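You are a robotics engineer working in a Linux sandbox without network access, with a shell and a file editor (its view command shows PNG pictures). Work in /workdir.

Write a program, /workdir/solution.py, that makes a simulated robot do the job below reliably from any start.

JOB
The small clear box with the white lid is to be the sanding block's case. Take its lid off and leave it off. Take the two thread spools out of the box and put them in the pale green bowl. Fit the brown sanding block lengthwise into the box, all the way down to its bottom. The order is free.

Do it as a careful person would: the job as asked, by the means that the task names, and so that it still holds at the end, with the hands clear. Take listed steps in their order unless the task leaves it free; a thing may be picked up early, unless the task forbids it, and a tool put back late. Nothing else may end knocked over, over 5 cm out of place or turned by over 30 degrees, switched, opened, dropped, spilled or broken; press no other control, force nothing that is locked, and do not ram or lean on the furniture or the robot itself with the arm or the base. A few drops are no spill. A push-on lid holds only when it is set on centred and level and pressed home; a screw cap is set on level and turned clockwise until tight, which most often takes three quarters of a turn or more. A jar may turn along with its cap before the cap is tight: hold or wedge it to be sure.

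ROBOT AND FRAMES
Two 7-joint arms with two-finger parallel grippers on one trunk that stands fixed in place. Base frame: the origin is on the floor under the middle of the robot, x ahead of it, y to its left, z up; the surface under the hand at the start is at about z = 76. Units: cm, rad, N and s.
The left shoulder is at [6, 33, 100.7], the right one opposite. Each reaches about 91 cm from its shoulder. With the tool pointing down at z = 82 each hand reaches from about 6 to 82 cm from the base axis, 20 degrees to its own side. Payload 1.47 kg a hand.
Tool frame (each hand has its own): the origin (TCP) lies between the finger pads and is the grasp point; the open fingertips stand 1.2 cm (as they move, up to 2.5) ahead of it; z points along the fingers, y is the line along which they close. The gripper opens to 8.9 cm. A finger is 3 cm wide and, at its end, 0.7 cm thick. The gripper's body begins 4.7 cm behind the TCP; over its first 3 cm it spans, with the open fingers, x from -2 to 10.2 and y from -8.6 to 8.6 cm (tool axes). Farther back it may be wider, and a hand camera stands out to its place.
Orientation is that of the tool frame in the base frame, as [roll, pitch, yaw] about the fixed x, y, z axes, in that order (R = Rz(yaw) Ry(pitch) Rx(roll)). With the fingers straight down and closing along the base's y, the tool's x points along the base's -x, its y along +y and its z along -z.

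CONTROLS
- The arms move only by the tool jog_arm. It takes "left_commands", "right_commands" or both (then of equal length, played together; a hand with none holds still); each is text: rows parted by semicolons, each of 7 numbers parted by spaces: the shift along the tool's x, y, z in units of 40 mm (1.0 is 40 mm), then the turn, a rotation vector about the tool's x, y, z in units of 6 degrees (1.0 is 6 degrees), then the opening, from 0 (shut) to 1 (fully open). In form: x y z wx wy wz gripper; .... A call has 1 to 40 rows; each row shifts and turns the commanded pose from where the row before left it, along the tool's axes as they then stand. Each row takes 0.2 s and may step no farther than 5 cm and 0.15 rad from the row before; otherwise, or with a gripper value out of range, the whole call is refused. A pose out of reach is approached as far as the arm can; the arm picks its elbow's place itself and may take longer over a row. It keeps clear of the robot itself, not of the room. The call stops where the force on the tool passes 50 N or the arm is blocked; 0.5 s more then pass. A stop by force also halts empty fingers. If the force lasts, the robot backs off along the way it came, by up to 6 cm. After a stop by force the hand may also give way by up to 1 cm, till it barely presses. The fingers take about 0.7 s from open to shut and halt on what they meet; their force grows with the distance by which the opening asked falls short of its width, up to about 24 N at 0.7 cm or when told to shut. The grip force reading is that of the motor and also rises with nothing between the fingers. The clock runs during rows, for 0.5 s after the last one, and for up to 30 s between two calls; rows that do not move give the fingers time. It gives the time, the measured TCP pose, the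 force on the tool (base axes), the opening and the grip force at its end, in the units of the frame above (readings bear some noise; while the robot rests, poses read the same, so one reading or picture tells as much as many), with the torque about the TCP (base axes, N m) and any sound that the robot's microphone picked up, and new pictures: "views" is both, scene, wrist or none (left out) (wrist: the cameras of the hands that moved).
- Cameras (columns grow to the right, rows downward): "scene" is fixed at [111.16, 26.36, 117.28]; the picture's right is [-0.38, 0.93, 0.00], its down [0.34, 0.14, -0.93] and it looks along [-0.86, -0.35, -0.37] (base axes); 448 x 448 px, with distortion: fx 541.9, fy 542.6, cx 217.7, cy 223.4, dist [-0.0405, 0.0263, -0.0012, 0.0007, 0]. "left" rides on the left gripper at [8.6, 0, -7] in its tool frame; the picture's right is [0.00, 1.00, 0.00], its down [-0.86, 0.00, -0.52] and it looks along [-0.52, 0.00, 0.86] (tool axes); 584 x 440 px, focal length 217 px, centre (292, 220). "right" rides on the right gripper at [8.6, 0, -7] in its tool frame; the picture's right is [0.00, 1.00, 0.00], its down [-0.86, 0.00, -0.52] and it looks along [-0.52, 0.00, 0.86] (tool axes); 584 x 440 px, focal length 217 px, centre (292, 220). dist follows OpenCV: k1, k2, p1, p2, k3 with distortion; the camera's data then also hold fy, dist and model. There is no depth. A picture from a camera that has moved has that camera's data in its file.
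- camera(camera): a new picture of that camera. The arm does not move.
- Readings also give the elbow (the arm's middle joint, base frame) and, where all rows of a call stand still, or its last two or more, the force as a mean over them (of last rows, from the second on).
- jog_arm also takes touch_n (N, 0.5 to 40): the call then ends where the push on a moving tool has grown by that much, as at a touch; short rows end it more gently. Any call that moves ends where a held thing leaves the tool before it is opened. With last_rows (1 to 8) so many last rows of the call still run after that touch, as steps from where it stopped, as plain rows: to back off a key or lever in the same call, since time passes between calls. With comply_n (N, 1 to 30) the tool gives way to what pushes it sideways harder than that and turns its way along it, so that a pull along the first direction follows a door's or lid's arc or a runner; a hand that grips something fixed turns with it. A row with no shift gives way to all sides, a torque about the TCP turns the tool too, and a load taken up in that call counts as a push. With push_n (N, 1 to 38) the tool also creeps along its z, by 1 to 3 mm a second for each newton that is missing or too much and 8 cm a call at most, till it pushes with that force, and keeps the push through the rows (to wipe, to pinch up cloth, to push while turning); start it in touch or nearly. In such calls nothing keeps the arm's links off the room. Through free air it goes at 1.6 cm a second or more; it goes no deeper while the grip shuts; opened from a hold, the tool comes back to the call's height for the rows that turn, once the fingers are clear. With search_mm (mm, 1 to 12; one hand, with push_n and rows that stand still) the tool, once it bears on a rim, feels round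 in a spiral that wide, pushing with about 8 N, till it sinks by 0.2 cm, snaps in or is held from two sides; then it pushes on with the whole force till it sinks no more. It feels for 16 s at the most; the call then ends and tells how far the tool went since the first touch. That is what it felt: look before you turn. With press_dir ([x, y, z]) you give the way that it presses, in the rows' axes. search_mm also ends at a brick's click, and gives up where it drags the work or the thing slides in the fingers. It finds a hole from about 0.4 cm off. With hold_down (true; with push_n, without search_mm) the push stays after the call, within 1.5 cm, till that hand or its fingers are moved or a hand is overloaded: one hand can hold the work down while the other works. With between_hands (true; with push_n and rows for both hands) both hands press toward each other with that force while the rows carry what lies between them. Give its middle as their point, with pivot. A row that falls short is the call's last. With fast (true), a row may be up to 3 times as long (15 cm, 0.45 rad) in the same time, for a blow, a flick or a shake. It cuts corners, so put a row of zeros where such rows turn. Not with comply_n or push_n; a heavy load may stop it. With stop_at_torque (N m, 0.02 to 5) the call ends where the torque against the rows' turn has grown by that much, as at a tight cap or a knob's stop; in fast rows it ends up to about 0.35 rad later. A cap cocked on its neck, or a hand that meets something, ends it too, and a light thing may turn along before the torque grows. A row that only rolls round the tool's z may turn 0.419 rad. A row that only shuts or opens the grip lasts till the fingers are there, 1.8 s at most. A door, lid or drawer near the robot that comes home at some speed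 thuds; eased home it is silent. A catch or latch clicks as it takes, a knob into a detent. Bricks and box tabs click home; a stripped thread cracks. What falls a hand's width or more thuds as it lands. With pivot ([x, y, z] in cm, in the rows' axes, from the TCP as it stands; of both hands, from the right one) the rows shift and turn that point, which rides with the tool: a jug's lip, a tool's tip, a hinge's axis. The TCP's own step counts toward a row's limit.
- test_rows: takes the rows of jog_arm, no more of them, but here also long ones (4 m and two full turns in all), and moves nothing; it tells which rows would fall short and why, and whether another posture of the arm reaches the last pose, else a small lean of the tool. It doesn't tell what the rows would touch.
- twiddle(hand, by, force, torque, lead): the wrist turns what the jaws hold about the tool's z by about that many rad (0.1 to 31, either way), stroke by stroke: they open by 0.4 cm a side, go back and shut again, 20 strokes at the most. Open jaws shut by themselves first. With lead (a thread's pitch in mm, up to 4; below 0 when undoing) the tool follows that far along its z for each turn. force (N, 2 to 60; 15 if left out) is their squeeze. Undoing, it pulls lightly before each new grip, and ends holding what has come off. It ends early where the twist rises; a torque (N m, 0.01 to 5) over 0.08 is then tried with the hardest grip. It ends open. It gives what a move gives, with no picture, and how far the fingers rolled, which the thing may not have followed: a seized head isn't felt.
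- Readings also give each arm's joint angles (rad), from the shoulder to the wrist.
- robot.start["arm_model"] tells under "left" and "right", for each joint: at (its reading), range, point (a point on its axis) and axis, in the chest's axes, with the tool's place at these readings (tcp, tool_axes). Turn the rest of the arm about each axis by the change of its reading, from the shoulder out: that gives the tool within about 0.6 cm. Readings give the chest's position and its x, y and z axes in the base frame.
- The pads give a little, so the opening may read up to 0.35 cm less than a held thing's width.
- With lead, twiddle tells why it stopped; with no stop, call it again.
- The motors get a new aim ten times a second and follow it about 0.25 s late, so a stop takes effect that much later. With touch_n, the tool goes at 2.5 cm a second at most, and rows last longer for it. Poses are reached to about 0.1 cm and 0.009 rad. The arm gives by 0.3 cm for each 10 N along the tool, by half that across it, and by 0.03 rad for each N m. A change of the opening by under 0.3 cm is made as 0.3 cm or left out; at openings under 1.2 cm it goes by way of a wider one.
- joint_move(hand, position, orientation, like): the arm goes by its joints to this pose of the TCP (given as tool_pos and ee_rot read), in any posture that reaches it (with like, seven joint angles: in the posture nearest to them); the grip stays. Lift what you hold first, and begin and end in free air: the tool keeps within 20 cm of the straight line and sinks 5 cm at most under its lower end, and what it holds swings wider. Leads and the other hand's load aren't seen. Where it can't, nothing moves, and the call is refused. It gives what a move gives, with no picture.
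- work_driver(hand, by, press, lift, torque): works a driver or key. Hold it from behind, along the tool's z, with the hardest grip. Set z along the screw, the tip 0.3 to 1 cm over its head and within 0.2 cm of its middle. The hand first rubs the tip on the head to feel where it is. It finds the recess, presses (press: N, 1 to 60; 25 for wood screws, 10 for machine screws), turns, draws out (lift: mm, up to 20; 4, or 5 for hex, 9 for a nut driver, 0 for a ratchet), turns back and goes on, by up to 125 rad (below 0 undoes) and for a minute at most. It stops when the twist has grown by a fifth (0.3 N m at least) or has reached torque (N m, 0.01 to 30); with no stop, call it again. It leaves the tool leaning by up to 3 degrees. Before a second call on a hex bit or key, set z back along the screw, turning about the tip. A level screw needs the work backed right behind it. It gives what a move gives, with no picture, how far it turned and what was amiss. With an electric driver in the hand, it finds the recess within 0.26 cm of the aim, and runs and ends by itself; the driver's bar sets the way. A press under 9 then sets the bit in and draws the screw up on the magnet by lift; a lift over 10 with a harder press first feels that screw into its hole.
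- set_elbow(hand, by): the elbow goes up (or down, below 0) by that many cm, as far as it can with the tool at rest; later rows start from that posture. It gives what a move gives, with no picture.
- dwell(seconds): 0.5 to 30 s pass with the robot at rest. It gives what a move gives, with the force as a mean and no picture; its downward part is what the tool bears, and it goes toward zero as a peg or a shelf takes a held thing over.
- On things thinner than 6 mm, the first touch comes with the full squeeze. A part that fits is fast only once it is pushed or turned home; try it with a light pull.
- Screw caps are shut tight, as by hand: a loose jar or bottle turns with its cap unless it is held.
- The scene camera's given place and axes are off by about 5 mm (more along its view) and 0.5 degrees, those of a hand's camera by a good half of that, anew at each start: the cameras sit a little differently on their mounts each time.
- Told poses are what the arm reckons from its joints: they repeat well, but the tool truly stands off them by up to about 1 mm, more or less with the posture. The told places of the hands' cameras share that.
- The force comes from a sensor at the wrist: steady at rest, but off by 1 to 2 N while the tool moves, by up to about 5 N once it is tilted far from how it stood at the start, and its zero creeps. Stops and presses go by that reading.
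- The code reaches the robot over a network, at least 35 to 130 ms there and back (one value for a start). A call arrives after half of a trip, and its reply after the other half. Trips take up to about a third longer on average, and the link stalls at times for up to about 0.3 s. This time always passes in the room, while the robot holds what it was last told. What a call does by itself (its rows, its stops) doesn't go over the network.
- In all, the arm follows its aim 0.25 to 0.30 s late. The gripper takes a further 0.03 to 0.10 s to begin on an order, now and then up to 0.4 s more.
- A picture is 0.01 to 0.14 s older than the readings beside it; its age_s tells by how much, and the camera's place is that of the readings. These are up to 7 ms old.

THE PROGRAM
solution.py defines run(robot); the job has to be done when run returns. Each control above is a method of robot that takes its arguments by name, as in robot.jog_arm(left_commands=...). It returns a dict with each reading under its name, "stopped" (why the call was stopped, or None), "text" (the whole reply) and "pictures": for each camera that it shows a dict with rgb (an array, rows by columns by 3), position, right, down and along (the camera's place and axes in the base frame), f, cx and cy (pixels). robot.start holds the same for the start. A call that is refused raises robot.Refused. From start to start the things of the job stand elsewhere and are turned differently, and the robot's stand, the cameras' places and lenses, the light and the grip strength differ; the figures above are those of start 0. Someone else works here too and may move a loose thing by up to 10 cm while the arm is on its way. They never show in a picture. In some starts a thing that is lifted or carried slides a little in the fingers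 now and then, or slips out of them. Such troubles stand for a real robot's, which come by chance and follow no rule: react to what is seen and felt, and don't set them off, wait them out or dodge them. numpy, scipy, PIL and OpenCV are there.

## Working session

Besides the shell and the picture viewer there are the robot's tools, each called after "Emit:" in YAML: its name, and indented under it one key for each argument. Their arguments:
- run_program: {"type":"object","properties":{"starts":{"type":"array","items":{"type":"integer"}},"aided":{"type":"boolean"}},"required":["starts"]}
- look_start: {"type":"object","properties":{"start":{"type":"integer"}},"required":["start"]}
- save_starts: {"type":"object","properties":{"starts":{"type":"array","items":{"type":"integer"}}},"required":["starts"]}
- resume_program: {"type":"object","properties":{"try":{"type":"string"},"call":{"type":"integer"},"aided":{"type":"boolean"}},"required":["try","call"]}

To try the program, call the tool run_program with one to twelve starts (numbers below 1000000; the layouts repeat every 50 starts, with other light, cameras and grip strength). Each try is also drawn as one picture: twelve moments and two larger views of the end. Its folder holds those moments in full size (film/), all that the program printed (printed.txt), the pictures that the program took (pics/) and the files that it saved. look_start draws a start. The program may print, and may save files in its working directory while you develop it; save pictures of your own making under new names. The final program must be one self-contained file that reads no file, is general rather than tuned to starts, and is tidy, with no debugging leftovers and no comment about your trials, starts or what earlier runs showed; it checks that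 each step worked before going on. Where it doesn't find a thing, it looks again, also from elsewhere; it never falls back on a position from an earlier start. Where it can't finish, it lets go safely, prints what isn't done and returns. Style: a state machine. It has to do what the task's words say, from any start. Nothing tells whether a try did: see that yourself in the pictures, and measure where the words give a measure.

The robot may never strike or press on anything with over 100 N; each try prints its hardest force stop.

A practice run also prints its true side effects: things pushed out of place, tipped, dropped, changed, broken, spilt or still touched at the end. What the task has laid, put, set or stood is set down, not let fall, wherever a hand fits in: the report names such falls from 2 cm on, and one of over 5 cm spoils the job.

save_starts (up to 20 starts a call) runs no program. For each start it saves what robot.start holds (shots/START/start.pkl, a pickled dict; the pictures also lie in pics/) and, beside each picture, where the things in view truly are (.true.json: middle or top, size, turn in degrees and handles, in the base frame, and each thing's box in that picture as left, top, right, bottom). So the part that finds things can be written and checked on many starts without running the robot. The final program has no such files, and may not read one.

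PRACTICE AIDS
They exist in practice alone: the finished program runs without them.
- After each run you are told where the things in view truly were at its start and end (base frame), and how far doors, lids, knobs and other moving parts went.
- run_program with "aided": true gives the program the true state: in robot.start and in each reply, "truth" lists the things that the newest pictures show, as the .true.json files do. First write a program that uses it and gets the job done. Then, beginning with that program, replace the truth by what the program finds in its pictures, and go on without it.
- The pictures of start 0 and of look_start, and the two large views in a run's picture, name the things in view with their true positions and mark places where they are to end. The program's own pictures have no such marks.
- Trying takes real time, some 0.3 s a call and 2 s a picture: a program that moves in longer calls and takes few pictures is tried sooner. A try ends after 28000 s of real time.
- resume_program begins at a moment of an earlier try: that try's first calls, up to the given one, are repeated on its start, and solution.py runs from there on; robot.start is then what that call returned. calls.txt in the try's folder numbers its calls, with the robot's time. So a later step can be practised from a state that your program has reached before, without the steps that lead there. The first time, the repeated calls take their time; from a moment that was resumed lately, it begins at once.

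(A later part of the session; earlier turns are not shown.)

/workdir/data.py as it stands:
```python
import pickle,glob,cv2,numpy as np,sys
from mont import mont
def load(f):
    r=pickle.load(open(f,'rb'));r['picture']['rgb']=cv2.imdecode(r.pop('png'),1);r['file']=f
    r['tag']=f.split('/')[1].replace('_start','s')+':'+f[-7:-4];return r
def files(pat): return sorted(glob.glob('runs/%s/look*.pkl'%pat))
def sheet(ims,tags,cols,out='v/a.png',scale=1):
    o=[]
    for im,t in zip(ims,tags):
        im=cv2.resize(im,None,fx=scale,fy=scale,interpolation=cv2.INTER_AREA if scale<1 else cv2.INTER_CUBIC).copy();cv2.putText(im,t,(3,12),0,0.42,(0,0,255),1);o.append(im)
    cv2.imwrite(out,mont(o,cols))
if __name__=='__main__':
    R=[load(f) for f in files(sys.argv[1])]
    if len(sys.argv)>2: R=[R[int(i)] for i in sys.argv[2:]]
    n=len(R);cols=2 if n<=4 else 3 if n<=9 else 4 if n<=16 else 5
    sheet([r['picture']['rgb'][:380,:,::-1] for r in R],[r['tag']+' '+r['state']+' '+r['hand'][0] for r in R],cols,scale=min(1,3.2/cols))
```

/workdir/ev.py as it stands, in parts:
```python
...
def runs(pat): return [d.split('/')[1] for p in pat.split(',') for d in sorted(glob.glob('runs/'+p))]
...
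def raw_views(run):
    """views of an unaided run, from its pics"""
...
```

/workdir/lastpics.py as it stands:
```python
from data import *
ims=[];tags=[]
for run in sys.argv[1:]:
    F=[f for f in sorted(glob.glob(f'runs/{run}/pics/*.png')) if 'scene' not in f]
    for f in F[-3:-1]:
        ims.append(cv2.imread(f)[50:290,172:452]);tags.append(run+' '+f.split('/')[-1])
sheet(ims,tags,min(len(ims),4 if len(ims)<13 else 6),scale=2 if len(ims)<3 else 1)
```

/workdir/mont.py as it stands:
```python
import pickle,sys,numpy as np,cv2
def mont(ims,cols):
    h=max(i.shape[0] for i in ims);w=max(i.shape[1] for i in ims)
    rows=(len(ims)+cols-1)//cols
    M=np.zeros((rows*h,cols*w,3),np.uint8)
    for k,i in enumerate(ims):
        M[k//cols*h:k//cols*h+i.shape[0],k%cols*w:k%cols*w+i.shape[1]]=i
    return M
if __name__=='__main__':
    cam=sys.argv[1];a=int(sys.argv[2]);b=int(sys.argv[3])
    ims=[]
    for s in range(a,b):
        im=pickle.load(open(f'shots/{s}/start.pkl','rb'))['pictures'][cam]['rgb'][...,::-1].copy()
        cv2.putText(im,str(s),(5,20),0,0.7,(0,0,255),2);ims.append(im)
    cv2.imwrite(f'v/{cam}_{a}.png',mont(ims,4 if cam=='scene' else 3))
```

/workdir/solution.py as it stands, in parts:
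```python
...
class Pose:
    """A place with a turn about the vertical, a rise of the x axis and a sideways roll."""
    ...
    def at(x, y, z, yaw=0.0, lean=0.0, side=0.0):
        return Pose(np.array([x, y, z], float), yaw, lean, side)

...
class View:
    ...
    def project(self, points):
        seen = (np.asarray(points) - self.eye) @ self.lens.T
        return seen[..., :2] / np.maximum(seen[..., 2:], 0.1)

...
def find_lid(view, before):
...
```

View /workdir/v/a.png

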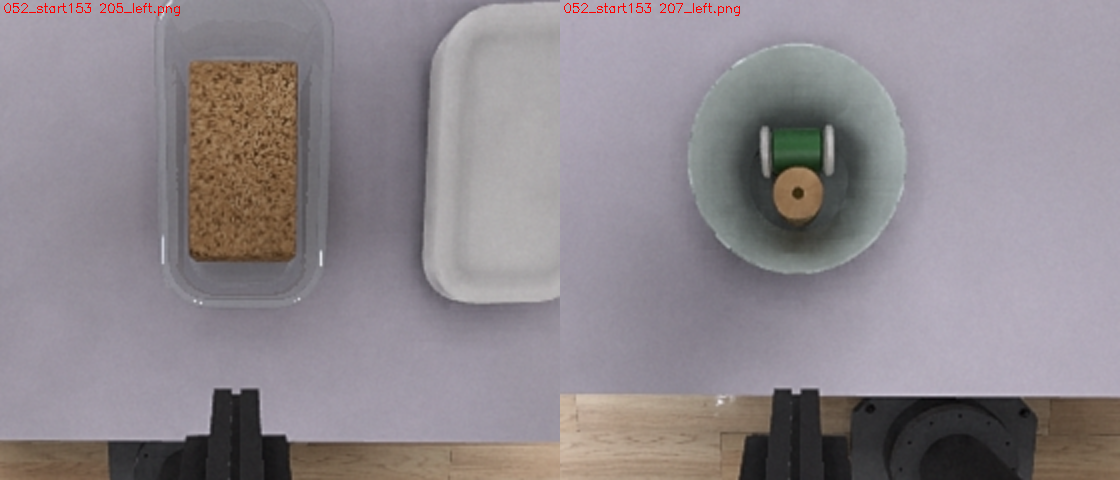

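Emit:
run_program:
  starts: [40,41,42,43,44,45,46,47,48,49]

```text
start 40: the program ran to its end; ended at 252 s after 134 calls; force stops 0; side effects: none; picture: runs/053_start40/film.png
truly, at the start (base frame, cm): notions box middle [63.0, -10.0, 79.0], turned 0.0 degrees; thread spool middle [60.0, -10.0, 78.5], turned -90.0 degrees; bead bowl middle [56.7, 19.5, 78.6], turned 67.0 degrees; thread spool middle [66.0, -10.0, 78.5], turned -90.0 degrees; sanding block middle [51.6, 3.4, 77.5], turned 15.0 degrees; lid middle [63.0, -10.0, 81.9], turned 0.0 degrees; spring clamp middle [74.3, 25.5, 76.5], turned -75.0 degrees; fifth clamp jaw middle [75.5, 26.1, 76.5], turned to -0.0 degrees (shut 0.0, open 34.0)
truly, at the end (base frame, cm): notions box middle [63.2, -10.0, 79.0], turned 0.0 degrees; thread spool middle [55.2, 19.9, 78.5], turned -105.0 degrees; bead bowl middle [56.7, 19.5, 78.6], turned 67.0 degrees; thread spool middle [58.4, 19.0, 78.8], turned -111.0 degrees; sanding block middle [63.3, -10.0, 78.6], turned 0.0 degrees; lid middle [63.9, -29.8, 77.8], turned 0.0 degrees; first clamp jaw middle [75.4, 49.1, 76.5], turned to -0.0 degrees (shut 0.0, open 34.0)
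truly, parts that move: fifth clamp jaw turns from 0 (shut) to 34 (open) degrees: -0 at the start, -0 to -0 on the way, -0 at the end; first clamp jaw turns from 0 (shut) to 34 (open) degrees: -0 at the start, -0 to -0 on the way, -0 at the end; third clamp jaw turns from 0 (shut) to 34 (open) degrees: -0 at the start, -0 to -0 on the way, -0 at the end; fourth clamp jaw turns from 0 (shut) to 34 (open) degrees: -0 at the start, -0 to -0 on the way, -0 at the end; second clamp jaw turns from 0 (shut) to 34 (open) degrees: -0 at the start, -0 to -0 on the way, -0 at the end; glue stick slides from 0 (shut) to 60 (open) mm: 0 at the start, 0 to 0 on the way, 0 at the end
Done: the lid off the box; both spools in the bowl; the block down in the box

start 41: the program ran to its end; ended at 276 s after 159 calls; force stops 0; side effects: none; picture: runs/053_start41/film.png
truly, at the start (base frame, cm): notions box middle [58.0, -15.0, 79.0], turned 0.0 degrees; thread spool middle [55.0, -15.0, 78.5], turned -90.0 degrees; bead bowl middle [49.6, 1.7, 78.6], turned 14.0 degrees; thread spool middle [61.0, -15.0, 78.5], turned -90.0 degrees; sanding block middle [67.0, -0.5, 77.5], turned -167.0 degrees; lid middle [58.0, -15.0, 81.9], turned 0.0 degrees; spring clamp middle [69.3, 20.5, 76.5], turned -75.0 degrees; fifth clamp jaw middle [70.5, 21.1, 76.5], turned to -0.0 degrees (shut 0.0, open 34.0); spring clamp middle [71.3, 27.0, 76.5], turned -24.0 degrees; fourth clamp jaw middle [71.5, 28.3, 76.5], turned to -0.0 degrees (shut 0.0, open 34.0); spring clamp middle [70.6, 32.3, 76.5], turned 22.0 degrees; third clamp jaw middle [69.8, 33.4, 76.5], turned to -0.0 degrees (shut 0.0, open 34.0)
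truly, at the end (base frame, cm): notions box middle [59.0, -15.0, 79.0], turned 0.0 degrees; thread spool middle [48.6, 0.8, 78.5], turned -52.0 degrees; bead bowl middle [49.6, 1.7, 78.6], turned 14.0 degrees; thread spool middle [51.1, 2.9, 78.5], turned 38.0 degrees; sanding block middle [59.1, -15.0, 78.6], turned 180.0 degrees; lid middle [57.8, -33.8, 77.8], turned 0.0 degrees; spring clamp middle [71.2, 37.9, 76.5], turned -12.0 degrees; third clamp jaw middle [69.8, 33.4, 76.5], turned to -0.0 degrees (shut 0.0, open 34.0); spring clamp middle [70.6, 32.3, 76.5], turned 22.0 degrees
truly, parts that move: fifth clamp jaw turns from 0 (shut) to 34 (open) degrees: -0 at the start, -0 to -0 on the way, -0 at the end; fourth clamp jaw turns from 0 (shut) to 34 (open) degrees: -0 at the start, -0 to -0 on the way, -0 at the end; third clamp jaw turns from 0 (shut) to 34 (open) degrees: -0 at the start, -0 to -0 on the way, -0 at the end; first clamp jaw turns from 0 (shut) to 34 (open) degrees: -0 at the start, -0 to -0 on the way, -0 at the end; second clamp jaw turns from 0 (shut) to 34 (open) degrees: -0 at the start, -0 to -0 on the way, -0 at the end; glue stick slides from 0 (shut) to 60 (open) mm: 0 at the start, 0 to 0 on the way, 0 at the end
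Done: the lid off the box; both spools in the bowl; the block down in the box

start 42: the program ran to its end; ended at 262 s after 137 calls; force stops 0; side effects: none; picture: runs/053_start42/film.png
truly, at the start (base frame, cm): notions box middle [58.0, -10.0, 79.0], turned 0.0 degrees; bead bowl middle [53.8, 34.0, 78.6], turned 112.0 degrees; thread spool middle [61.0, -10.0, 78.5], turned -90.0 degrees; sanding block middle [70.0, 7.0, 77.5], turned 98.0 degrees; lid middle [58.0, -10.0, 81.9], turned 0.0 degrees; spring clamp middle [69.3, 25.5, 76.5], turned -75.0 degrees; fifth clamp jaw middle [70.5, 26.1, 76.5], turned to -0.0 degrees (shut 0.0, open 34.0); spring clamp middle [71.3, 32.0, 76.5], turned -24.0 degrees; fourth clamp jaw middle [71.5, 33.3, 76.5], turned to -0.0 degrees (shut 0.0, open 34.0); glue stick middle [77.3, -29.9, 77.4], slid to 0.0 (shut 0.0, open 6.0); spring clamp middle [70.6, 37.3, 76.5], turned 22.0 degrees; third clamp jaw middle [69.8, 38.4, 76.5], turned to -0.0 degrees (shut 0.0, open 34.0)
truly, at the end (base frame, cm): notions box middle [58.6, -10.2, 79.0], turned 1.0 degrees; thread spool middle [52.2, 34.0, 78.5], turned 1.0 degrees; bead bowl middle [53.8, 34.0, 78.6], turned 112.0 degrees; thread spool middle [55.5, 34.1, 78.5], turned -1.0 degrees; sanding block middle [58.6, -10.2, 78.6], turned -179.0 degrees; lid middle [58.0, -30.0, 77.8], turned 0.0 degrees; first clamp jaw middle [70.4, 49.1, 76.5], turned to -0.0 degrees (shut 0.0, open 34.0); spring clamp middle [71.0, 47.8, 76.5], turned 10.0 degrees; spring clamp middle [71.2, 42.9, 76.5], turned -12.0 degrees; second clamp jaw middle [71.2, 44.3, 76.5], turned to -0.0 degrees (shut 0.0, open 34.0); third clamp jaw middle [69.8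, 38.4, 76.5], turned to -0.0 degrees (shut 0.0, open 34.0); spring clamp middle [70.6, 37.3, 76.5], turned 22.0 degrees; fourth clamp jaw middle [71.5, 33.3, 76.5], turned to -0.0 degrees (shut 0.0, open 34.0); spring clamp middle [71.3, 32.0, 76.5], turned -24.0 degrees
truly, parts that move: fifth clamp jaw turns from 0 (shut) to 34 (open) degrees: -0 at the start, -0 to -0 on the way, -0 at the end; fourth clamp jaw turns from 0 (shut) to 34 (open) degrees: -0 at the start, -0 to -0 on the way, -0 at the end; glue stick slides from 0 (shut) to 60 (open) mm: 0 at the start, 0 to 0 on the way, 0 at the end; third clamp jaw turns from 0 (shut) to 34 (open) degrees: -0 at the start, -0 to -0 on the way, -0 at the end; first clamp jaw turns from 0 (shut) to 34 (open) degrees: -0 at the start, -0 to -0 on the way, -0 at the end; second clamp jaw turns from 0 (shut) to 34 (open) degrees: -0 at the start, -0 to -0 on the way, -0 at the end
Done: the lid off the box; both spools in the bowl; the block down in the box

start 43: the program ran to its end; ended at 425 s after 220 calls; force stops 0; side effects: none; picture: runs/053_start43/film.png
truly, at the start (base frame, cm): notions box middle [68.0, -20.0, 79.0], turned 0.0 degrees; thread spool middle [65.0, -20.0, 78.5], turned -90.0 degrees; bead bowl middle [66.1, 18.1, 78.6], turned 17.0 degrees; thread spool middle [71.0, -20.0, 78.5], turned -90.0 degrees; sanding block middle [79.7, -1.9, 77.5], turned -92.0 degrees; lid middle [68.0, -20.0, 81.9], turned 0.0 degrees
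truly, at the end (base frame, cm): notions box middle [68.3, -19.8, 79.0], turned 0.0 degrees; thread spool middle [67.6, 19.4, 78.5], turned -52.0 degrees; bead bowl middle [66.2, 18.1, 78.6], turned 17.0 degrees; thread spool middle [65.0, 17.2, 78.5], turned -60.0 degrees; sanding block middle [68.4, -19.8, 78.6], turned -180.0 degrees; lid middle [68.1, -40.0, 77.8], turned 0.0 degrees
truly, parts that move: first clamp jaw turns from 0 (shut) to 34 (open) degrees: -0 at the start, -0 to -0 on the way, -0 at the end; second clamp jaw turns from 0 (shut) to 34 (open) degrees: -0 at the start, -0 to -0 on the way, -0 at the end; third clamp jaw turns from 0 (shut) to 34 (open) degrees: -0 at the start, -0 to -0 on the way, -0 at the end; fourth clamp jaw turns from 0 (shut) to 34 (open) degrees: -0 at the start, -0 to -0 on the way, -0 at the end; fifth clamp jaw turns from 0 (shut) to 34 (open) degrees: -0 at the start, -0 to -0 on the way, -0 at the end; glue stick slides from 0 (shut) to 60 (open) mm: 0 at the start, 0 to 0 on the way, 0 at the end
PICK_BLOCK: the right hand lost what it held
PICK_BLOCK: the right hand lost what it held
PICK_BLOCK: the right hand lost what it held
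Done: the lid off the box; both spools in the bowl; the block down in the box

start 44: the program ran to its end; ended at 257 s after 134 calls; force stops 0; side effects: none; picture: runs/053_start44/film.png
truly, at the start (base frame, cm): notions box middle [58.0, -15.0, 79.0], turned 0.0 degrees; thread spool middle [55.0, -15.0, 78.5], turned -90.0 degrees; bead bowl middle [49.0, -0.8, 78.6], turned -175.0 degrees; thread spool middle [61.0, -15.0, 78.5], turned -90.0 degrees; sanding block middle [63.3, 0.1, 77.5], turned 29.0 degrees; lid middle [58.0, -15.0, 81.9], turned 0.0 degrees; glue stick middle [77.3, -34.9, 77.4], slid to 0.0 (shut 0.0, open 6.0)
truly, at the end (base frame, cm): notions box middle [58.4, -15.3, 79.0], turned 0.0 degrees; thread spool middle [48.0, -1.8, 78.5], turned -53.0 degrees; bead bowl middle [49.0, -0.8, 78.6], turned -174.0 degrees; thread spool middle [50.7, 0.4, 78.5], turned -54.0 degrees; sanding block middle [58.3, -15.3, 78.6], turned 0.0 degrees; lid middle [57.9, -33.4, 77.8], turned 1.0 degrees
truly, parts that move: glue stick slides from 0 (shut) to 60 (open) mm: 0 at the start, 0 to 0 on the way, 0 at the end; first clamp jaw turns from 0 (shut) to 34 (open) degrees: -0 at the start, -0 to -0 on the way, -0 at the end; second clamp jaw turns from 0 (shut) to 34 (open) degrees: -0 at the start, -0 to -0 on the way, -0 at the end; third clamp jaw turns from 0 (shut) to 34 (open) degrees: -0 at the start, -0 to -0 on the way, -0 at the end; fourth clamp jaw turns from 0 (shut) to 34 (open) degrees: -0 at the start, -0 to -0 on the way, -0 at the end; fifth clamp jaw turns from 0 (shut) to 34 (open) degrees: -0 at the start, -0 to -0 on the way, -0 at the end; glue gun trigger turns from 0 (shut) to 17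 (open) degrees: -0 at the start, -0 to -0 on the way, -0 at the end; glue gun switch slides from 0 (shut) to 6 (open) mm: -0 at the start, -0 to -0 on the way, -0 at the end
PARK_LID: the right hand lost what it held
Done: the lid off the box; both spools in the bowl; the block down in the box

start 45: the program ran to its end; ended at 275 s after 145 calls; force stops 0; side effects: none; picture: runs/053_start45/film.png
truly, at the start (base frame, cm): notions box middle [53.0, -10.0, 79.0], turned 0.0 degrees; thread spool middle [50.0, -10.0, 78.5], turned -90.0 degrees; bead bowl middle [41.2, 4.8, 78.6], turned -95.0 degrees; thread spool middle [56.0, -10.0, 78.5], turned -90.0 degrees; sanding block middle [65.8, 6.9, 77.5], turned -52.0 degrees; lid middle [53.0, -10.0, 81.9], turned 0.0 degrees; glue stick middle [72.3, -29.9, 77.4], slid to 0.0 (shut 0.0, open 6.0); spring clamp middle [64.3, 25.5, 76.5], turned -75.0 degrees; fifth clamp jaw middle [65.5, 26.2, 76.5], turned to -0.0 degrees (shut 0.0, open 34.0); glue gun middle [83.6, -33.2, 77.4], turned 6.0 degrees; glue gun trigger middle [81.6, -32.7, 77.4], turned to -0.0 degrees (shut 0.0, open 17.0); spring clamp middle [66.3, 32.0, 76.5], turned -24.0 degrees; fourth clamp jaw middle [66.5, 33.3, 76.5], turned to -0.0 degrees (shut 0.0, open 34.0); spring clamp middle [65.6, 37.3, 76.5], turned 22.0 degrees; third clamp jaw middle [64.8, 38.4, 76.5], turned to -0.0 degrees (shut 0.0, open 34.0)
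truly, at the end (base frame, cm): notions box middle [53.4, -10.2, 79.0], turned 0.0 degrees; thread spool middle [39.9, 5.8, 78.5], turned 143.0 degrees; bead bowl middle [41.2, 4.8, 78.6], turned -96.0 degrees; thread spool middle [42.6, 3.7, 78.5], turned -129.0 degrees; sanding block middle [53.4, -10.2, 78.6], turned 0.0 degrees; lid middle [53.8, -27.9, 77.8], turned 0.0 degrees; first clamp jaw middle [65.4, 49.1, 76.5], turned to -0.0 degrees (shut 0.0, open 34.0); spring clamp middle [66.0, 47.8, 76.5], turned 10.0 degrees; second clamp jaw middle [66.2, 44.3, 76.5], turned to -0.0 degrees (shut 0.0, open 34.0); spring clamp middle [66.2, 42.9, 76.5], turned -12.0 degrees; third clamp jaw middle [64.8, 38.4, 76.5], turned to -0.0 degrees (shut 0.0, open 34.0); spring clamp middle [65.6, 37.3, 76.5], turned 22.0 degrees; fourth clamp jaw middle [66.5, 33.3, 76.5], turned to -0.0 degrees (shut 0.0, open 34.0); spring clamp middle [66.3, 32.0, 76.5], turned -24.0 degrees; spring clamp middle [64.3, 25.5, 76.5], turned -75.0 degrees; fifth clamp jaw middle [65.5, 26.2, 76.5], turned to -0.0 degrees (shut 0.0, open 34.0)
truly, parts that move: glue stick slides from 0 (shut) to 60 (open) mm: 0 at the start, 0 to 0 on the way, 0 at the end; fifth clamp jaw turns from 0 (shut) to 34 (open) degrees: -0 at the start, -0 to -0 on the way, -0 at the end; glue gun trigger turns from 0 (shut) to 17 (open) degrees: -0 at the start, -0 to -0 on the way, -0 at the end; fourth clamp jaw turns from 0 (shut) to 34 (open) degrees: -0 at the start, -0 to -0 on the way, -0 at the end; third clamp jaw turns from 0 (shut) to 34 (open) degrees: -0 at the start, -0 to -0 on the way, -0 at the end; first clamp jaw turns from 0 (shut) to 34 (open) degrees: -0 at the start, -0 to -0 on the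 way, -0 at the end; second clamp jaw turns from 0 (shut) to 34 (open) degrees: -0 at the start, -0 to -0 on the way, -0 at the end
HOLD_BOX: the box is not where it was
Done: the lid off the box; both spools in the bowl; the block down in the box

start 46: the program ran to its end; ended at 283 s after 151 calls; force stops 0; side effects: none; picture: runs/053_start46/film.png
truly, at the start (base frame, cm): notions box middle [58.0, -5.0, 79.0], turned 0.0 degrees; thread spool middle [55.0, -5.0, 78.5], turned -90.0 degrees; bead bowl middle [50.4, 20.8, 78.6], turned 130.0 degrees; thread spool middle [61.0, -5.0, 78.5], turned -90.0 degrees; sanding block middle [71.0, 9.9, 77.5], turned 59.0 degrees; lid middle [58.0, -5.0, 81.9], turned 0.0 degrees; spring clamp middle [69.3, 30.5, 76.5], turned -75.0 degrees; glue stick middle [77.3, -24.9, 77.4], slid to 0.0 (shut 0.0, open 6.0); fifth clamp jaw middle [70.5, 31.1, 76.5], turned to -0.0 degrees (shut 0.0, open 34.0)
truly, at the end (base frame, cm): notions box middle [58.4, -4.4, 79.0], turned 5.0 degrees; thread spool middle [49.0, 21.2, 78.5], turned -105.0 degrees; bead bowl middle [50.5, 20.8, 78.6], turned 130.0 degrees; thread spool middle [52.4, 20.4, 78.5], turned -8.0 degrees; sanding block middle [58.4, -4.4, 78.6], turned 5.0 degrees; lid middle [57.8, -29.6, 76.8], turned 0.0 degrees; third clamp jaw middle [69.8, 43.4, 76.5], turned to -0.0 degrees (shut 0.0, open 34.0); first clamp jaw middle [70.4, 54.1, 76.5], turned to -0.0 degrees (shut 0.0, open 34.0); spring clamp middle [71.0, 52.8, 76.5], turned 10.0 degrees; spring clamp middle [71.2, 47.9, 76.5], turned -12.0 degrees; second clamp jaw middle [71.2, 49.3, 76.5], turned to -0.0 degrees (shut 0.0, open 34.0); spring clamp middle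 [70.6, 42.3, 76.5], turned 22.0 degrees; spring clamp middle [71.3, 37.0, 76.5], turned -24.0 degrees; fourth clamp jaw middle [71.5, 38.3, 76.5], turned to -0.0 degrees (shut 0.0, open 34.0); spring clamp middle [69.3, 30.5, 76.5], turned -75.0 degrees
truly, parts that move: glue stick slides from 0 (shut) to 60 (open) mm: 0 at the start, 0 to 0 on the way, 0 at the end; fifth clamp jaw turns from 0 (shut) to 34 (open) degrees: -0 at the start, -0 to -0 on the way, -0 at the end; third clamp jaw turns from 0 (shut) to 34 (open) degrees: -0 at the start, -0 to -0 on the way, -0 at the end; first clamp jaw turns from 0 (shut) to 34 (open) degrees: -0 at the start, -0 to -0 on the way, -0 at the end; second clamp jaw turns from 0 (shut) to 34 (open) degrees: -0 at the start, -0 to -0 on the way, -0 at the end; fourth clamp jaw turns from 0 (shut) to 34 (open) degrees: -0 at the start, -0 to -0 on the way, -0 at the end
PARK_LID: the right hand lost what it held
Done: the lid off the box; both spools in the bowl; the block down in the box

start 47: the program ran to its end; ended at 273 s after 146 calls; force stops 0; side effects: none; picture: runs/053_start47/film.png
truly, at the start (base frame, cm): notions box middle [53.0, -5.0, 79.0], turned 0.0 degrees; thread spool middle [50.0, -5.0, 78.5], turned -90.0 degrees; bead bowl middle [52.2, 35.5, 78.6], turned -162.0 degrees; thread spool middle [56.0, -5.0, 78.5], turned -90.0 degrees; sanding block middle [60.9, 9.1, 77.5], turned 123.0 degrees; lid middle [53.0, -5.0, 81.9], turned 0.0 degrees; spring clamp middle [64.3, 30.5, 76.5], turned -75.0 degrees; fifth clamp jaw middle [65.5, 31.2, 76.5], turned to -0.0 degrees (shut 0.0, open 34.0); spring clamp middle [66.3, 37.0, 76.5], turned -24.0 degrees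; fourth clamp jaw middle [66.5, 38.3, 76.5], turned to -0.0 degrees (shut 0.0, open 34.0)
truly, at the end (base frame, cm): notions box middle [53.2, -5.1, 79.0], turned 0.0 degrees; thread spool middle [50.8, 35.5, 78.5], turned -86.0 degrees; bead bowl middle [52.2, 35.5, 78.6], turned -162.0 degrees; thread spool middle [54.2, 35.7, 78.5], turned -176.0 degrees; sanding block middle [53.3, -5.1, 78.6], turned 180.0 degrees; third clamp jaw middle [64.8, 43.4, 76.5], turned to -0.0 degrees (shut 0.0, open 34.0); first clamp jaw middle [65.4, 54.1, 76.5], turned to -0.0 degrees (shut 0.0, open 34.0); spring clamp middle [66.0, 52.8, 76.5], turned 10.0 degrees; spring clamp middle [66.2, 47.9, 76.5], turned -12.0 degrees; second clamp jaw middle [66.2, 49.3, 76.5], turned to -0.0 degrees (shut 0.0, open 34.0); spring clamp middle [65.6, 42.3, 76.5], turned 22.0 degrees; lid middle [53.9, -23.7, 77.8], turned 0.0 degrees; fourth clamp jaw middle [66.5, 38.3, 76.5], turned to -0.0 degrees (shut 0.0, open 34.0); spring clamp middle [66.3, 37.0, 76.5], turned -24.0 degrees; spring clamp middle [64.3, 30.5, 76.5], turned -75.0 degrees; fifth clamp jaw middle [65.5, 31.2, 76.5], turned to -0.0 degrees (shut 0.0, open 34.0)
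truly, parts that move: fifth clamp jaw turns from 0 (shut) to 34 (open) degrees: -0 at the start, -0 to -0 on the way, -0 at the end; fourth clamp jaw turns from 0 (shut) to 34 (open) degrees: -0 at the start, -0 to -0 on the way, -0 at the end; third clamp jaw turns from 0 (shut) to 34 (open) degrees: -0 at the start, -0 to -0 on the way, -0 at the end; first clamp jaw turns from 0 (shut) to 34 (open) degrees: -0 at the start, -0 to -0 on the way, -0 at the end; second clamp jaw turns from 0 (shut) to 34 (open) degrees: -0 at the start, -0 to -0 on the way, -0 at the end; glue stick slides from 0 (shut) to 60 (open) mm: 0 at the start, 0 to 0 on the way, 0 at the end; glue gun trigger turns from 0 (shut) to 17 (open) degrees: -0 at the start, -0 to -0 on the way, -0 at the end; glue gun switch slides from 0 (shut) to 6 (open) mm: -0 at the start, -0 to -0 on the way, -0 at the end
Done: the lid off the box; both spools in the bowl; the block down in the box

start 48: the program ran to its end; ended at 347 s after 180 calls; force stops 0; side effects: none; picture: runs/053_start48/film.png
truly, at the start (base frame, cm): notions box middle [53.0, -15.0, 79.0], turned 0.0 degrees; thread spool middle [50.0, -15.0, 78.5], turned -90.0 degrees; bead bowl middle [50.6, 28.1, 78.6], turned -75.0 degrees; thread spool middle [56.0, -15.0, 78.5], turned -90.0 degrees; sanding block middle [49.3, 7.6, 77.5], turned 165.0 degrees; lid middle [53.0, -15.0, 81.9], turned 0.0 degrees; glue stick middle [72.3, -34.9, 77.4], slid to 0.0 (shut 0.0, open 6.0); glue gun middle [83.6, -38.2, 77.4], turned 6.0 degrees; glue gun trigger middle [81.6, -37.7, 77.4], turned to -0.0 degrees (shut 0.0, open 17.0); spring clamp middle [64.3, 20.5, 76.5], turned -75.0 degrees; fifth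 clamp jaw middle [65.5, 21.2, 76.5], turned to -0.0 degrees (shut 0.0, open 34.0)
truly, at the end (base frame, cm): notions box middle [53.3, -15.0, 79.0], turned 1.0 degrees; thread spool middle [49.1, 28.2, 78.5], turned -6.0 degrees; bead bowl middle [50.6, 28.1, 78.6], turned -75.0 degrees; thread spool middle [52.5, 27.9, 78.5], turned -105.0 degrees; sanding block middle [53.4, -15.0, 78.6], turned -179.0 degrees; lid middle [54.0, -33.9, 77.8], turned 0.0 degrees; first clamp jaw middle [65.4, 44.1, 76.5], turned to -0.0 degrees (shut 0.0, open 34.0); spring clamp middle [66.0, 42.8, 76.5], turned 10.0 degrees; second clamp jaw middle [66.2, 39.3, 76.5], turned to -0.0 degrees (shut 0.0, open 34.0); spring clamp middle [66.2, 37.9, 76.5], turned -12.0 degrees; third clamp jaw middle [64.8, 33.4, 76.5], turned to -0.0 degrees (shut 0.0, open 34.0); spring clamp middle [65.6, 32.3, 76.5], turned 22.0 degrees; wire wreath ring middle [73.0, 58.0, 76.7], turned -78.0 degrees; fourth clamp jaw middle [66.5, 28.3, 76.5], turned to -0.0 degrees (shut 0.0, open 34.0); spring clamp middle [66.3, 27.0, 76.5], turned -24.0 degrees
truly, parts that move: glue stick slides from 0 (shut) to 60 (open) mm: 0 at the start, 0 to 0 on the way, 0 at the end; glue gun trigger turns from 0 (shut) to 17 (open) degrees: -0 at the start, -0 to -0 on the way, -0 at the end; fifth clamp jaw turns from 0 (shut) to 34 (open) degrees: -0 at the start, -0 to -0 on the way, -0 at the end; first clamp jaw turns from 0 (shut) to 34 (open) degrees: -0 at the start, -0 to -0 on the way, -0 at the end; second clamp jaw turns from 0 (shut) to 34 (open) degrees: -0 at the start, -0 to -0 on the way, -0 at the end; third clamp jaw turns from 0 (shut) to 34 (open) degrees: -0 at the start, -0 to -0 on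 the way, -0 at the end; fourth clamp jaw turns from 0 (shut) to 34 (open) degrees: -0 at the start, -0 to -0 on the way, -0 at the end
FIT_BLOCK: the block has slid in the fingers
SET_ASIDE: the right hand lost what it held
PICK_BLOCK: the right hand lost what it held
Done: the lid off the box; both spools in the bowl; the block down in the box

start 49: the program ran to its end; ended at 258 s after 135 calls; force stops 0; side effects: none; picture: runs/053_start49/film.png
truly, at the start (base frame, cm): notions box middle [58.0, -15.0, 79.0], turned 0.0 degrees; thread spool middle [55.0, -15.0, 78.5], turned -90.0 degrees; bead bowl middle [55.2, 19.5, 78.6], turned -106.0 degrees; thread spool middle [61.0, -15.0, 78.5], turned -90.0 degrees; sanding block middle [71.1, -1.0, 77.5], turned -64.0 degrees; lid middle [58.0, -15.0, 81.9], turned 0.0 degrees
truly, at the end (base frame, cm): notions box middle [58.2, -15.2, 79.0], turned 1.0 degrees; thread spool middle [53.8, 19.9, 78.5], turned -16.0 degrees; bead bowl middle [55.2, 19.5, 78.6], turned -106.0 degrees; thread spool middle [57.1, 19.2, 78.5], turned -102.0 degrees; sanding block middle [58.3, -15.2, 78.6], turned 1.0 degrees; lid middle [58.1, -33.8, 77.8], turned 0.0 degrees; first clamp jaw middle [70.4, 44.1, 76.5], turned to -0.0 degrees (shut 0.0, open 34.0); spring clamp middle [71.0, 42.8, 76.5], turned 10.0 degrees; second clamp jaw middle [71.2, 39.3, 76.5], turned to -0.0 degrees (shut 0.0, open 34.0); spring clamp middle [71.2, 37.9, 76.5], turned -12.0 degrees; third clamp jaw middle [69.8, 33.4, 76.5], turned to -0.0 degrees (shut 0.0, open 34.0); spring clamp middle [70.6, 32.3, 76.5], turned 22.0 degrees
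truly, parts that move: first clamp jaw turns from 0 (shut) to 34 (open) degrees: -0 at the start, -0 to -0 on the way, -0 at the end; second clamp jaw turns from 0 (shut) to 34 (open) degrees: -0 at the start, -0 to -0 on the way, -0 at the end; third clamp jaw turns from 0 (shut) to 34 (open) degrees: -0 at the start, -0 to -0 on the way, -0 at the end; fourth clamp jaw turns from 0 (shut) to 34 (open) degrees: -0 at the start, -0 to -0 on the way, -0 at the end; fifth clamp jaw turns from 0 (shut) to 34 (open) degrees: -0 at the start, -0 to -0 on the way, -0 at the end; glue stick slides from 0 (shut) to 60 (open) mm: 0 at the start, 0 to 0 on the way, 0 at the end
Done: the lid off the box; both spools in the bowl; the block down in the box
```

```bash
cd /workdir && md5sum solution.py && python lastpics.py 053_start4{0,1,2,3,4,5,6,7,8,9} && cp v/a.png v/final.png && python - <<'E'
from data import *
ims=[];tags=[]
for run,sl in (('053_start45',slice(3,9)),('053_start43',slice(19,43))):
    F=[f for f in sorted(glob.glob(f'runs/{run}/pics/*.png')) if '/000_' not in f][sl]
    for f in F: ims.append(cv2.imread(f)[:380]);tags.append(run[-2:]+' '+f.split('/')[-1])
sheet(ims,tags,6,out='v/b.png',scale=.52)
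E
grep -n "open(\|pickle\|truth\|DEV\|start [0-9]" solution.py
```

```text
8846151d6e8692c1a9612e73298aacee  solution.py
716:    def open(self, gap=WIDE_OPEN):
725:            self.open(opening)
735:        self.open(min(WIDE_OPEN, width + margin))
1297:        hand.open(0.0)
```

View /workdir/v/final.png

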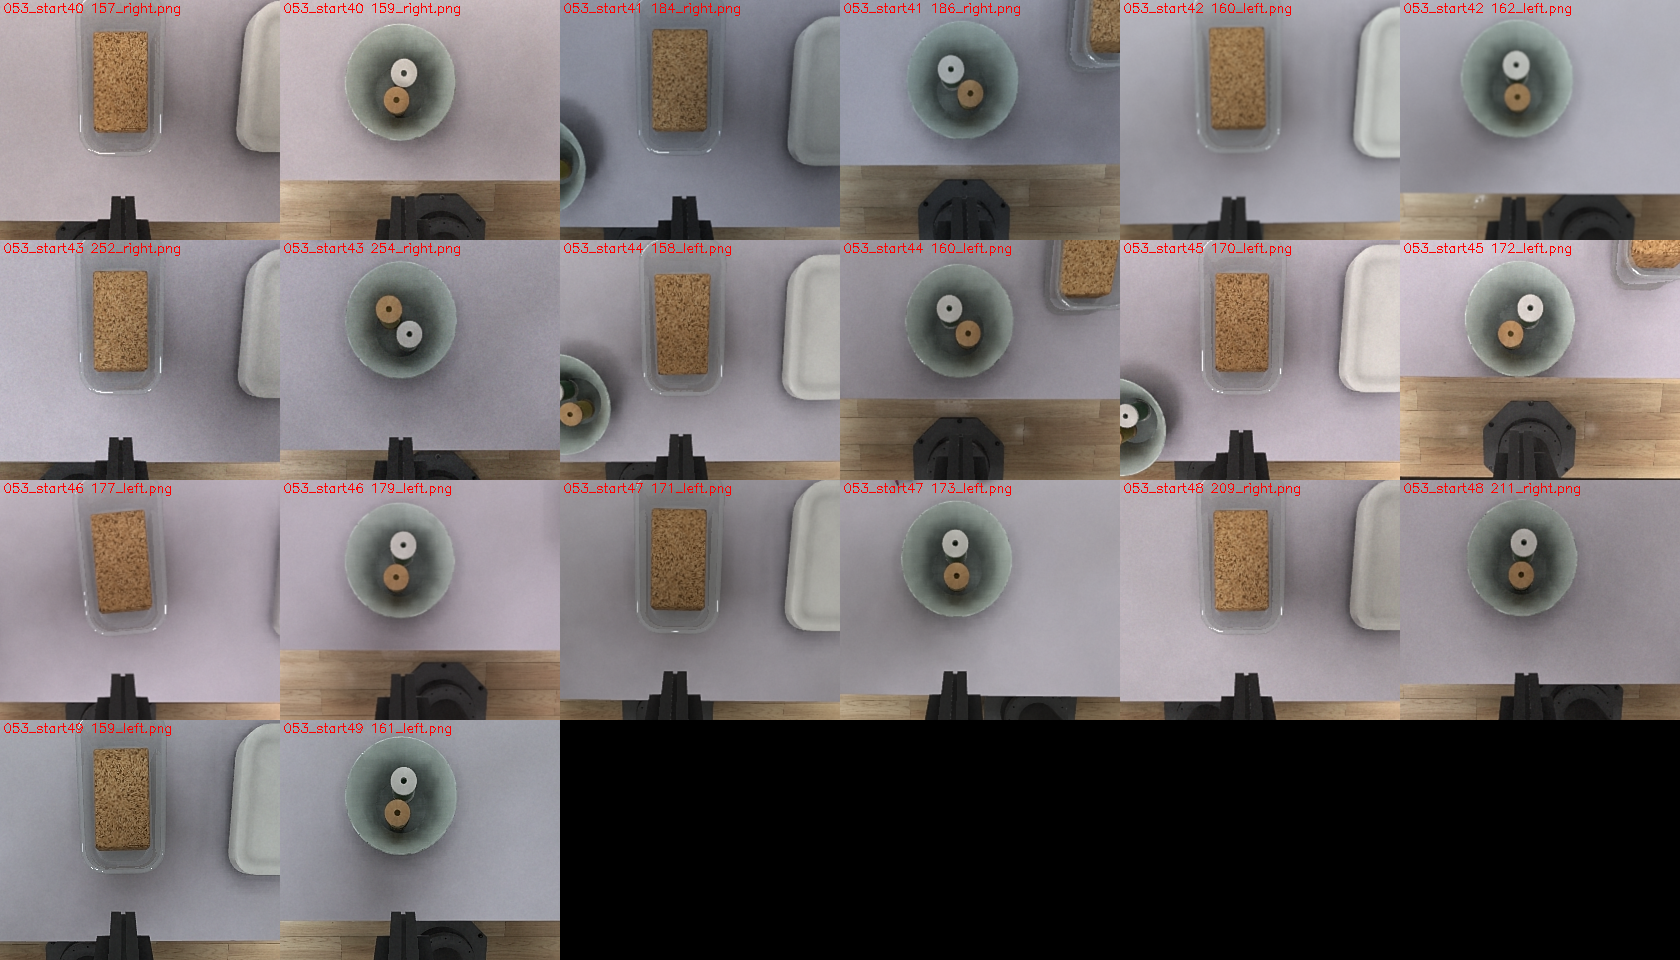

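View /workdir/v/b.png

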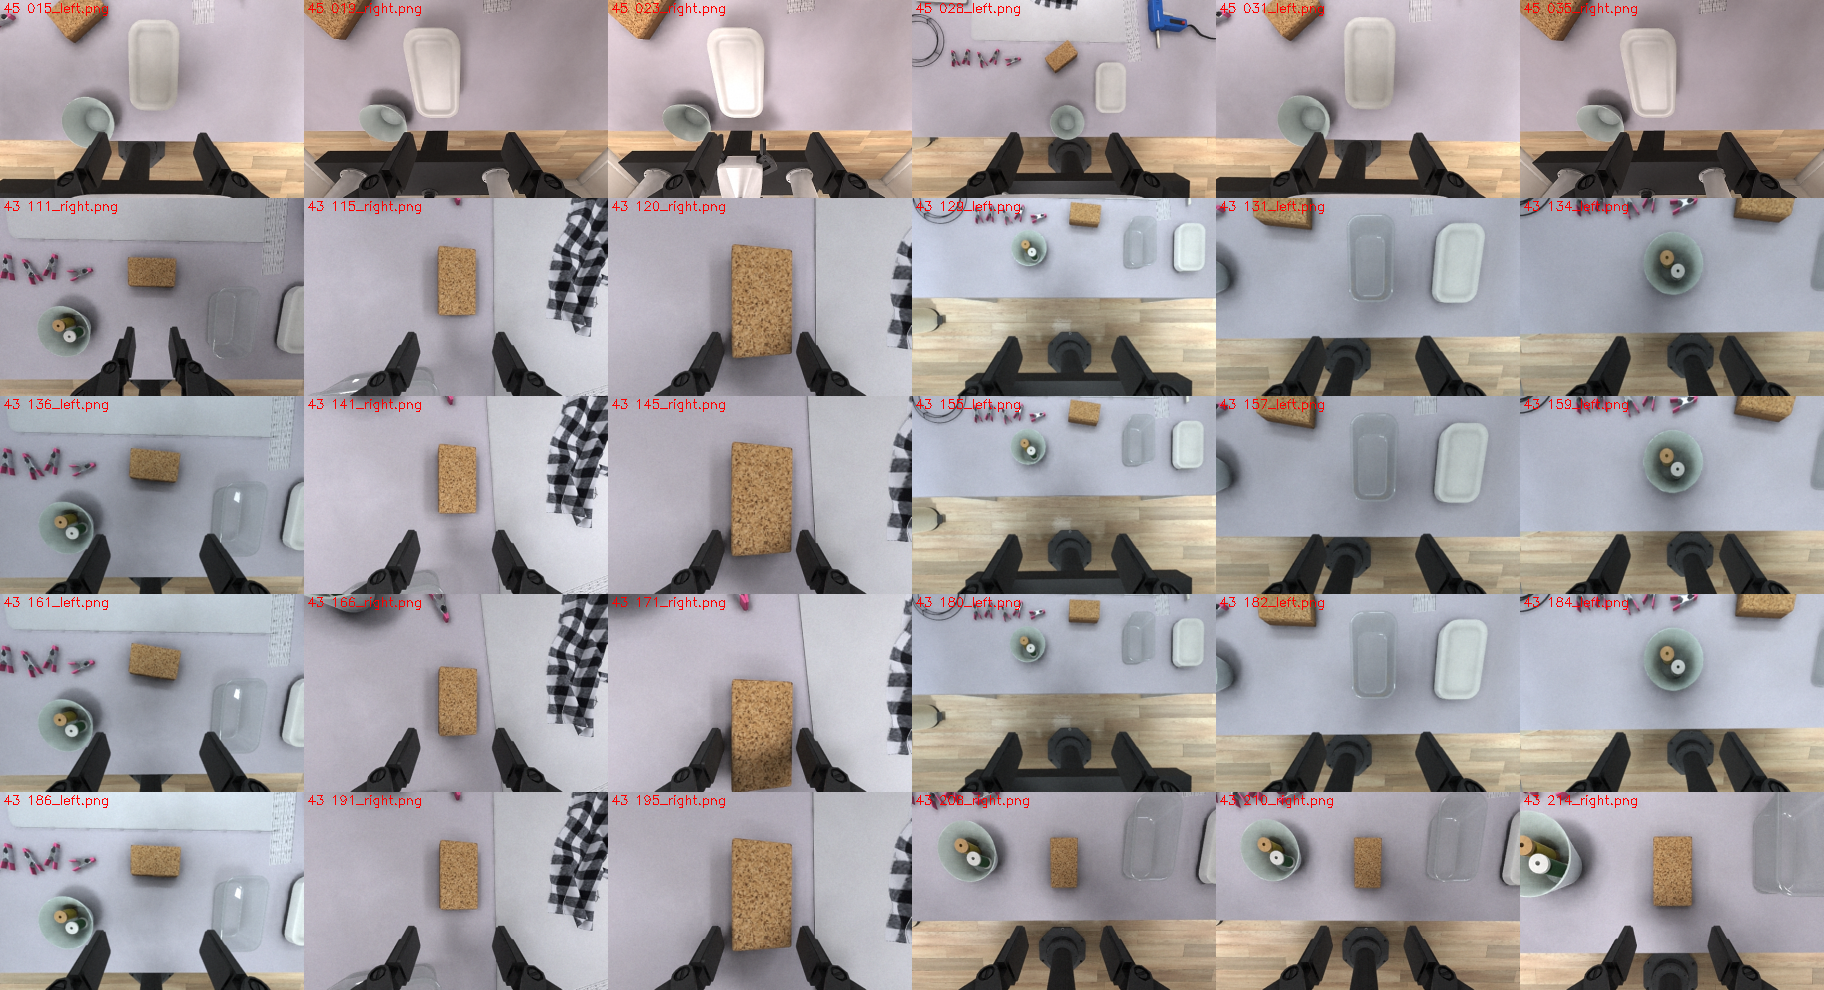

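```bash
cd /workdir && cp solution.py keep/solution_20of20.py && cat > c25.py <<'E'
from ev import *
from multiprocessing import Pool
def one(run):
    out=[]
    for f in sorted(glob.glob(f'runs/{run}/pics/*.png')):
        if 'scene' in f or '/000_' in f: continue
        im=cv2.blur(cv2.imread(f),(3,3))[20:250:2,100:484:2];m=im.max(axis=2)
        out.append(((m>250).mean(),np.median(m),np.percentile(m,97),f[5:]))
    return out
if __name__=='__main__':
    with Pool(2) as p: R=[x for x in p.map(one,runs('*')) if x]
    A=sum(R,[]);print(len(R),len(A),'table level pct',np.percentile([a[1] for a in A],[0,1,50,99,99.9,100]))
    for r in sorted(R,key=lambda r:-max(r)[0])[:10]: print('%.3f %d %d %s'%max(r),sum(a[0]>.02 for a in r),'of',len(r))
E
python c25.py; python - <<'E'
from ev import *
for k,(r,v) in enumerate(raw_views('053_start45')):
    if k in (4,5,8,9,10,11):
        p=find_lid(v,Pose.at(53,-10,82.8));u=v.project([52,-10,82.3]).astype(int)
        print(r['tag'],p and p.pos,r['picture']['rgb'][u[1]-5:u[1]+5,u[0]-5:u[0]+5].mean((0,1)),v.table_colour)
    if k>11: break
E
```

```text
185 7229 table level pct [ 99.   120.   164.   208.72 221.77 232.  ]
0.166 221 255 042_start81/pics/171_left.png 4 of 38
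0.120 229 254 042_start100/pics/122_right.png 5 of 33
0.105 223 255 038_start81/pics/295_left.png 13 of 88
0.104 211 255 024_start32/pics/216_right.png 6 of 66
0.102 214 254 018_start21/pics/099_left.png 1 of 27
0.100 215 254 033_start61/pics/130_left.png 6 of 45
0.093 207 255 053_start45/pics/023_right.png 2 of 33
0.069 211 254 039_start81/pics/390_left.png 7 of 93
0.069 206 255 041_start89/pics/161_left.png 2 of 43
0.069 191 255 024_start35/pics/025_right.png 3 of 62
019_r [ 53.11 -10.01  82.8 ] [228.58 215.67 211.86] [0.08 0.04]
023_r None [254.21 254.38 253.94] [0.08 0.04]
035_r [53.13 -9.98 82.8 ] [223.14 210.95 206.85] [0.08 0.04]
039_r [ 53.15 -10.    82.8 ] [251.37 237.69 233.14] [0.08 0.04]
042_r [ 53.15 -10.01  82.8 ] [237.38 224.39 219.93] [0.08 0.04]
048_r [53.2  -9.97 82.8 ] [236.52 223.37 219.04] [0.08 0.04]
```

```bash
cd /workdir && md5sum solution.py keep/solution_20of20.py && wc -l solution.py && ls && cat start0/pics/000_scene.true.json 2>/dev/null | head -80
```

```text
8846151d6e8692c1a9612e73298aacee  solution.py
8846151d6e8692c1a9612e73298aacee  keep/solution_20of20.py
1626 solution.py
box_old.py
c1.py
c10.py
c11.py
c12.py
c13.py
c14.py
c15.py
c16.py
c17.py
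c18.py
c19.py
c2.py
c20.py
c21.py
c22.py
c23.py
c24.py
c25.py
c3.py
c4.py
c5.py
c6.py
c7.py
c8.py
c9.py
callof.sh
clut.py
crop.py
data.py
dev.py
dev_cramp.py
dev_drop.py
dev_lid.py
dev_resume.py
dev_slide.py
dev_spools.py
dev_stand.py
dev_truth.py
dev_x.py
ed.py
ev.py
f1.txt
f2.txt
fuzz.py
keep
lastpics.py
lay.py
lst.py
mk.sh
mont.py
multi.py
old
p1_geom.py
p2_see.py
p2_stub.py
p3_arm.py
p4_plan.py
p5_job.py
pics
pics.py
pm.py
runs
shots
solution.py
start0
tplan.py
tr.sh
v
when.py
```

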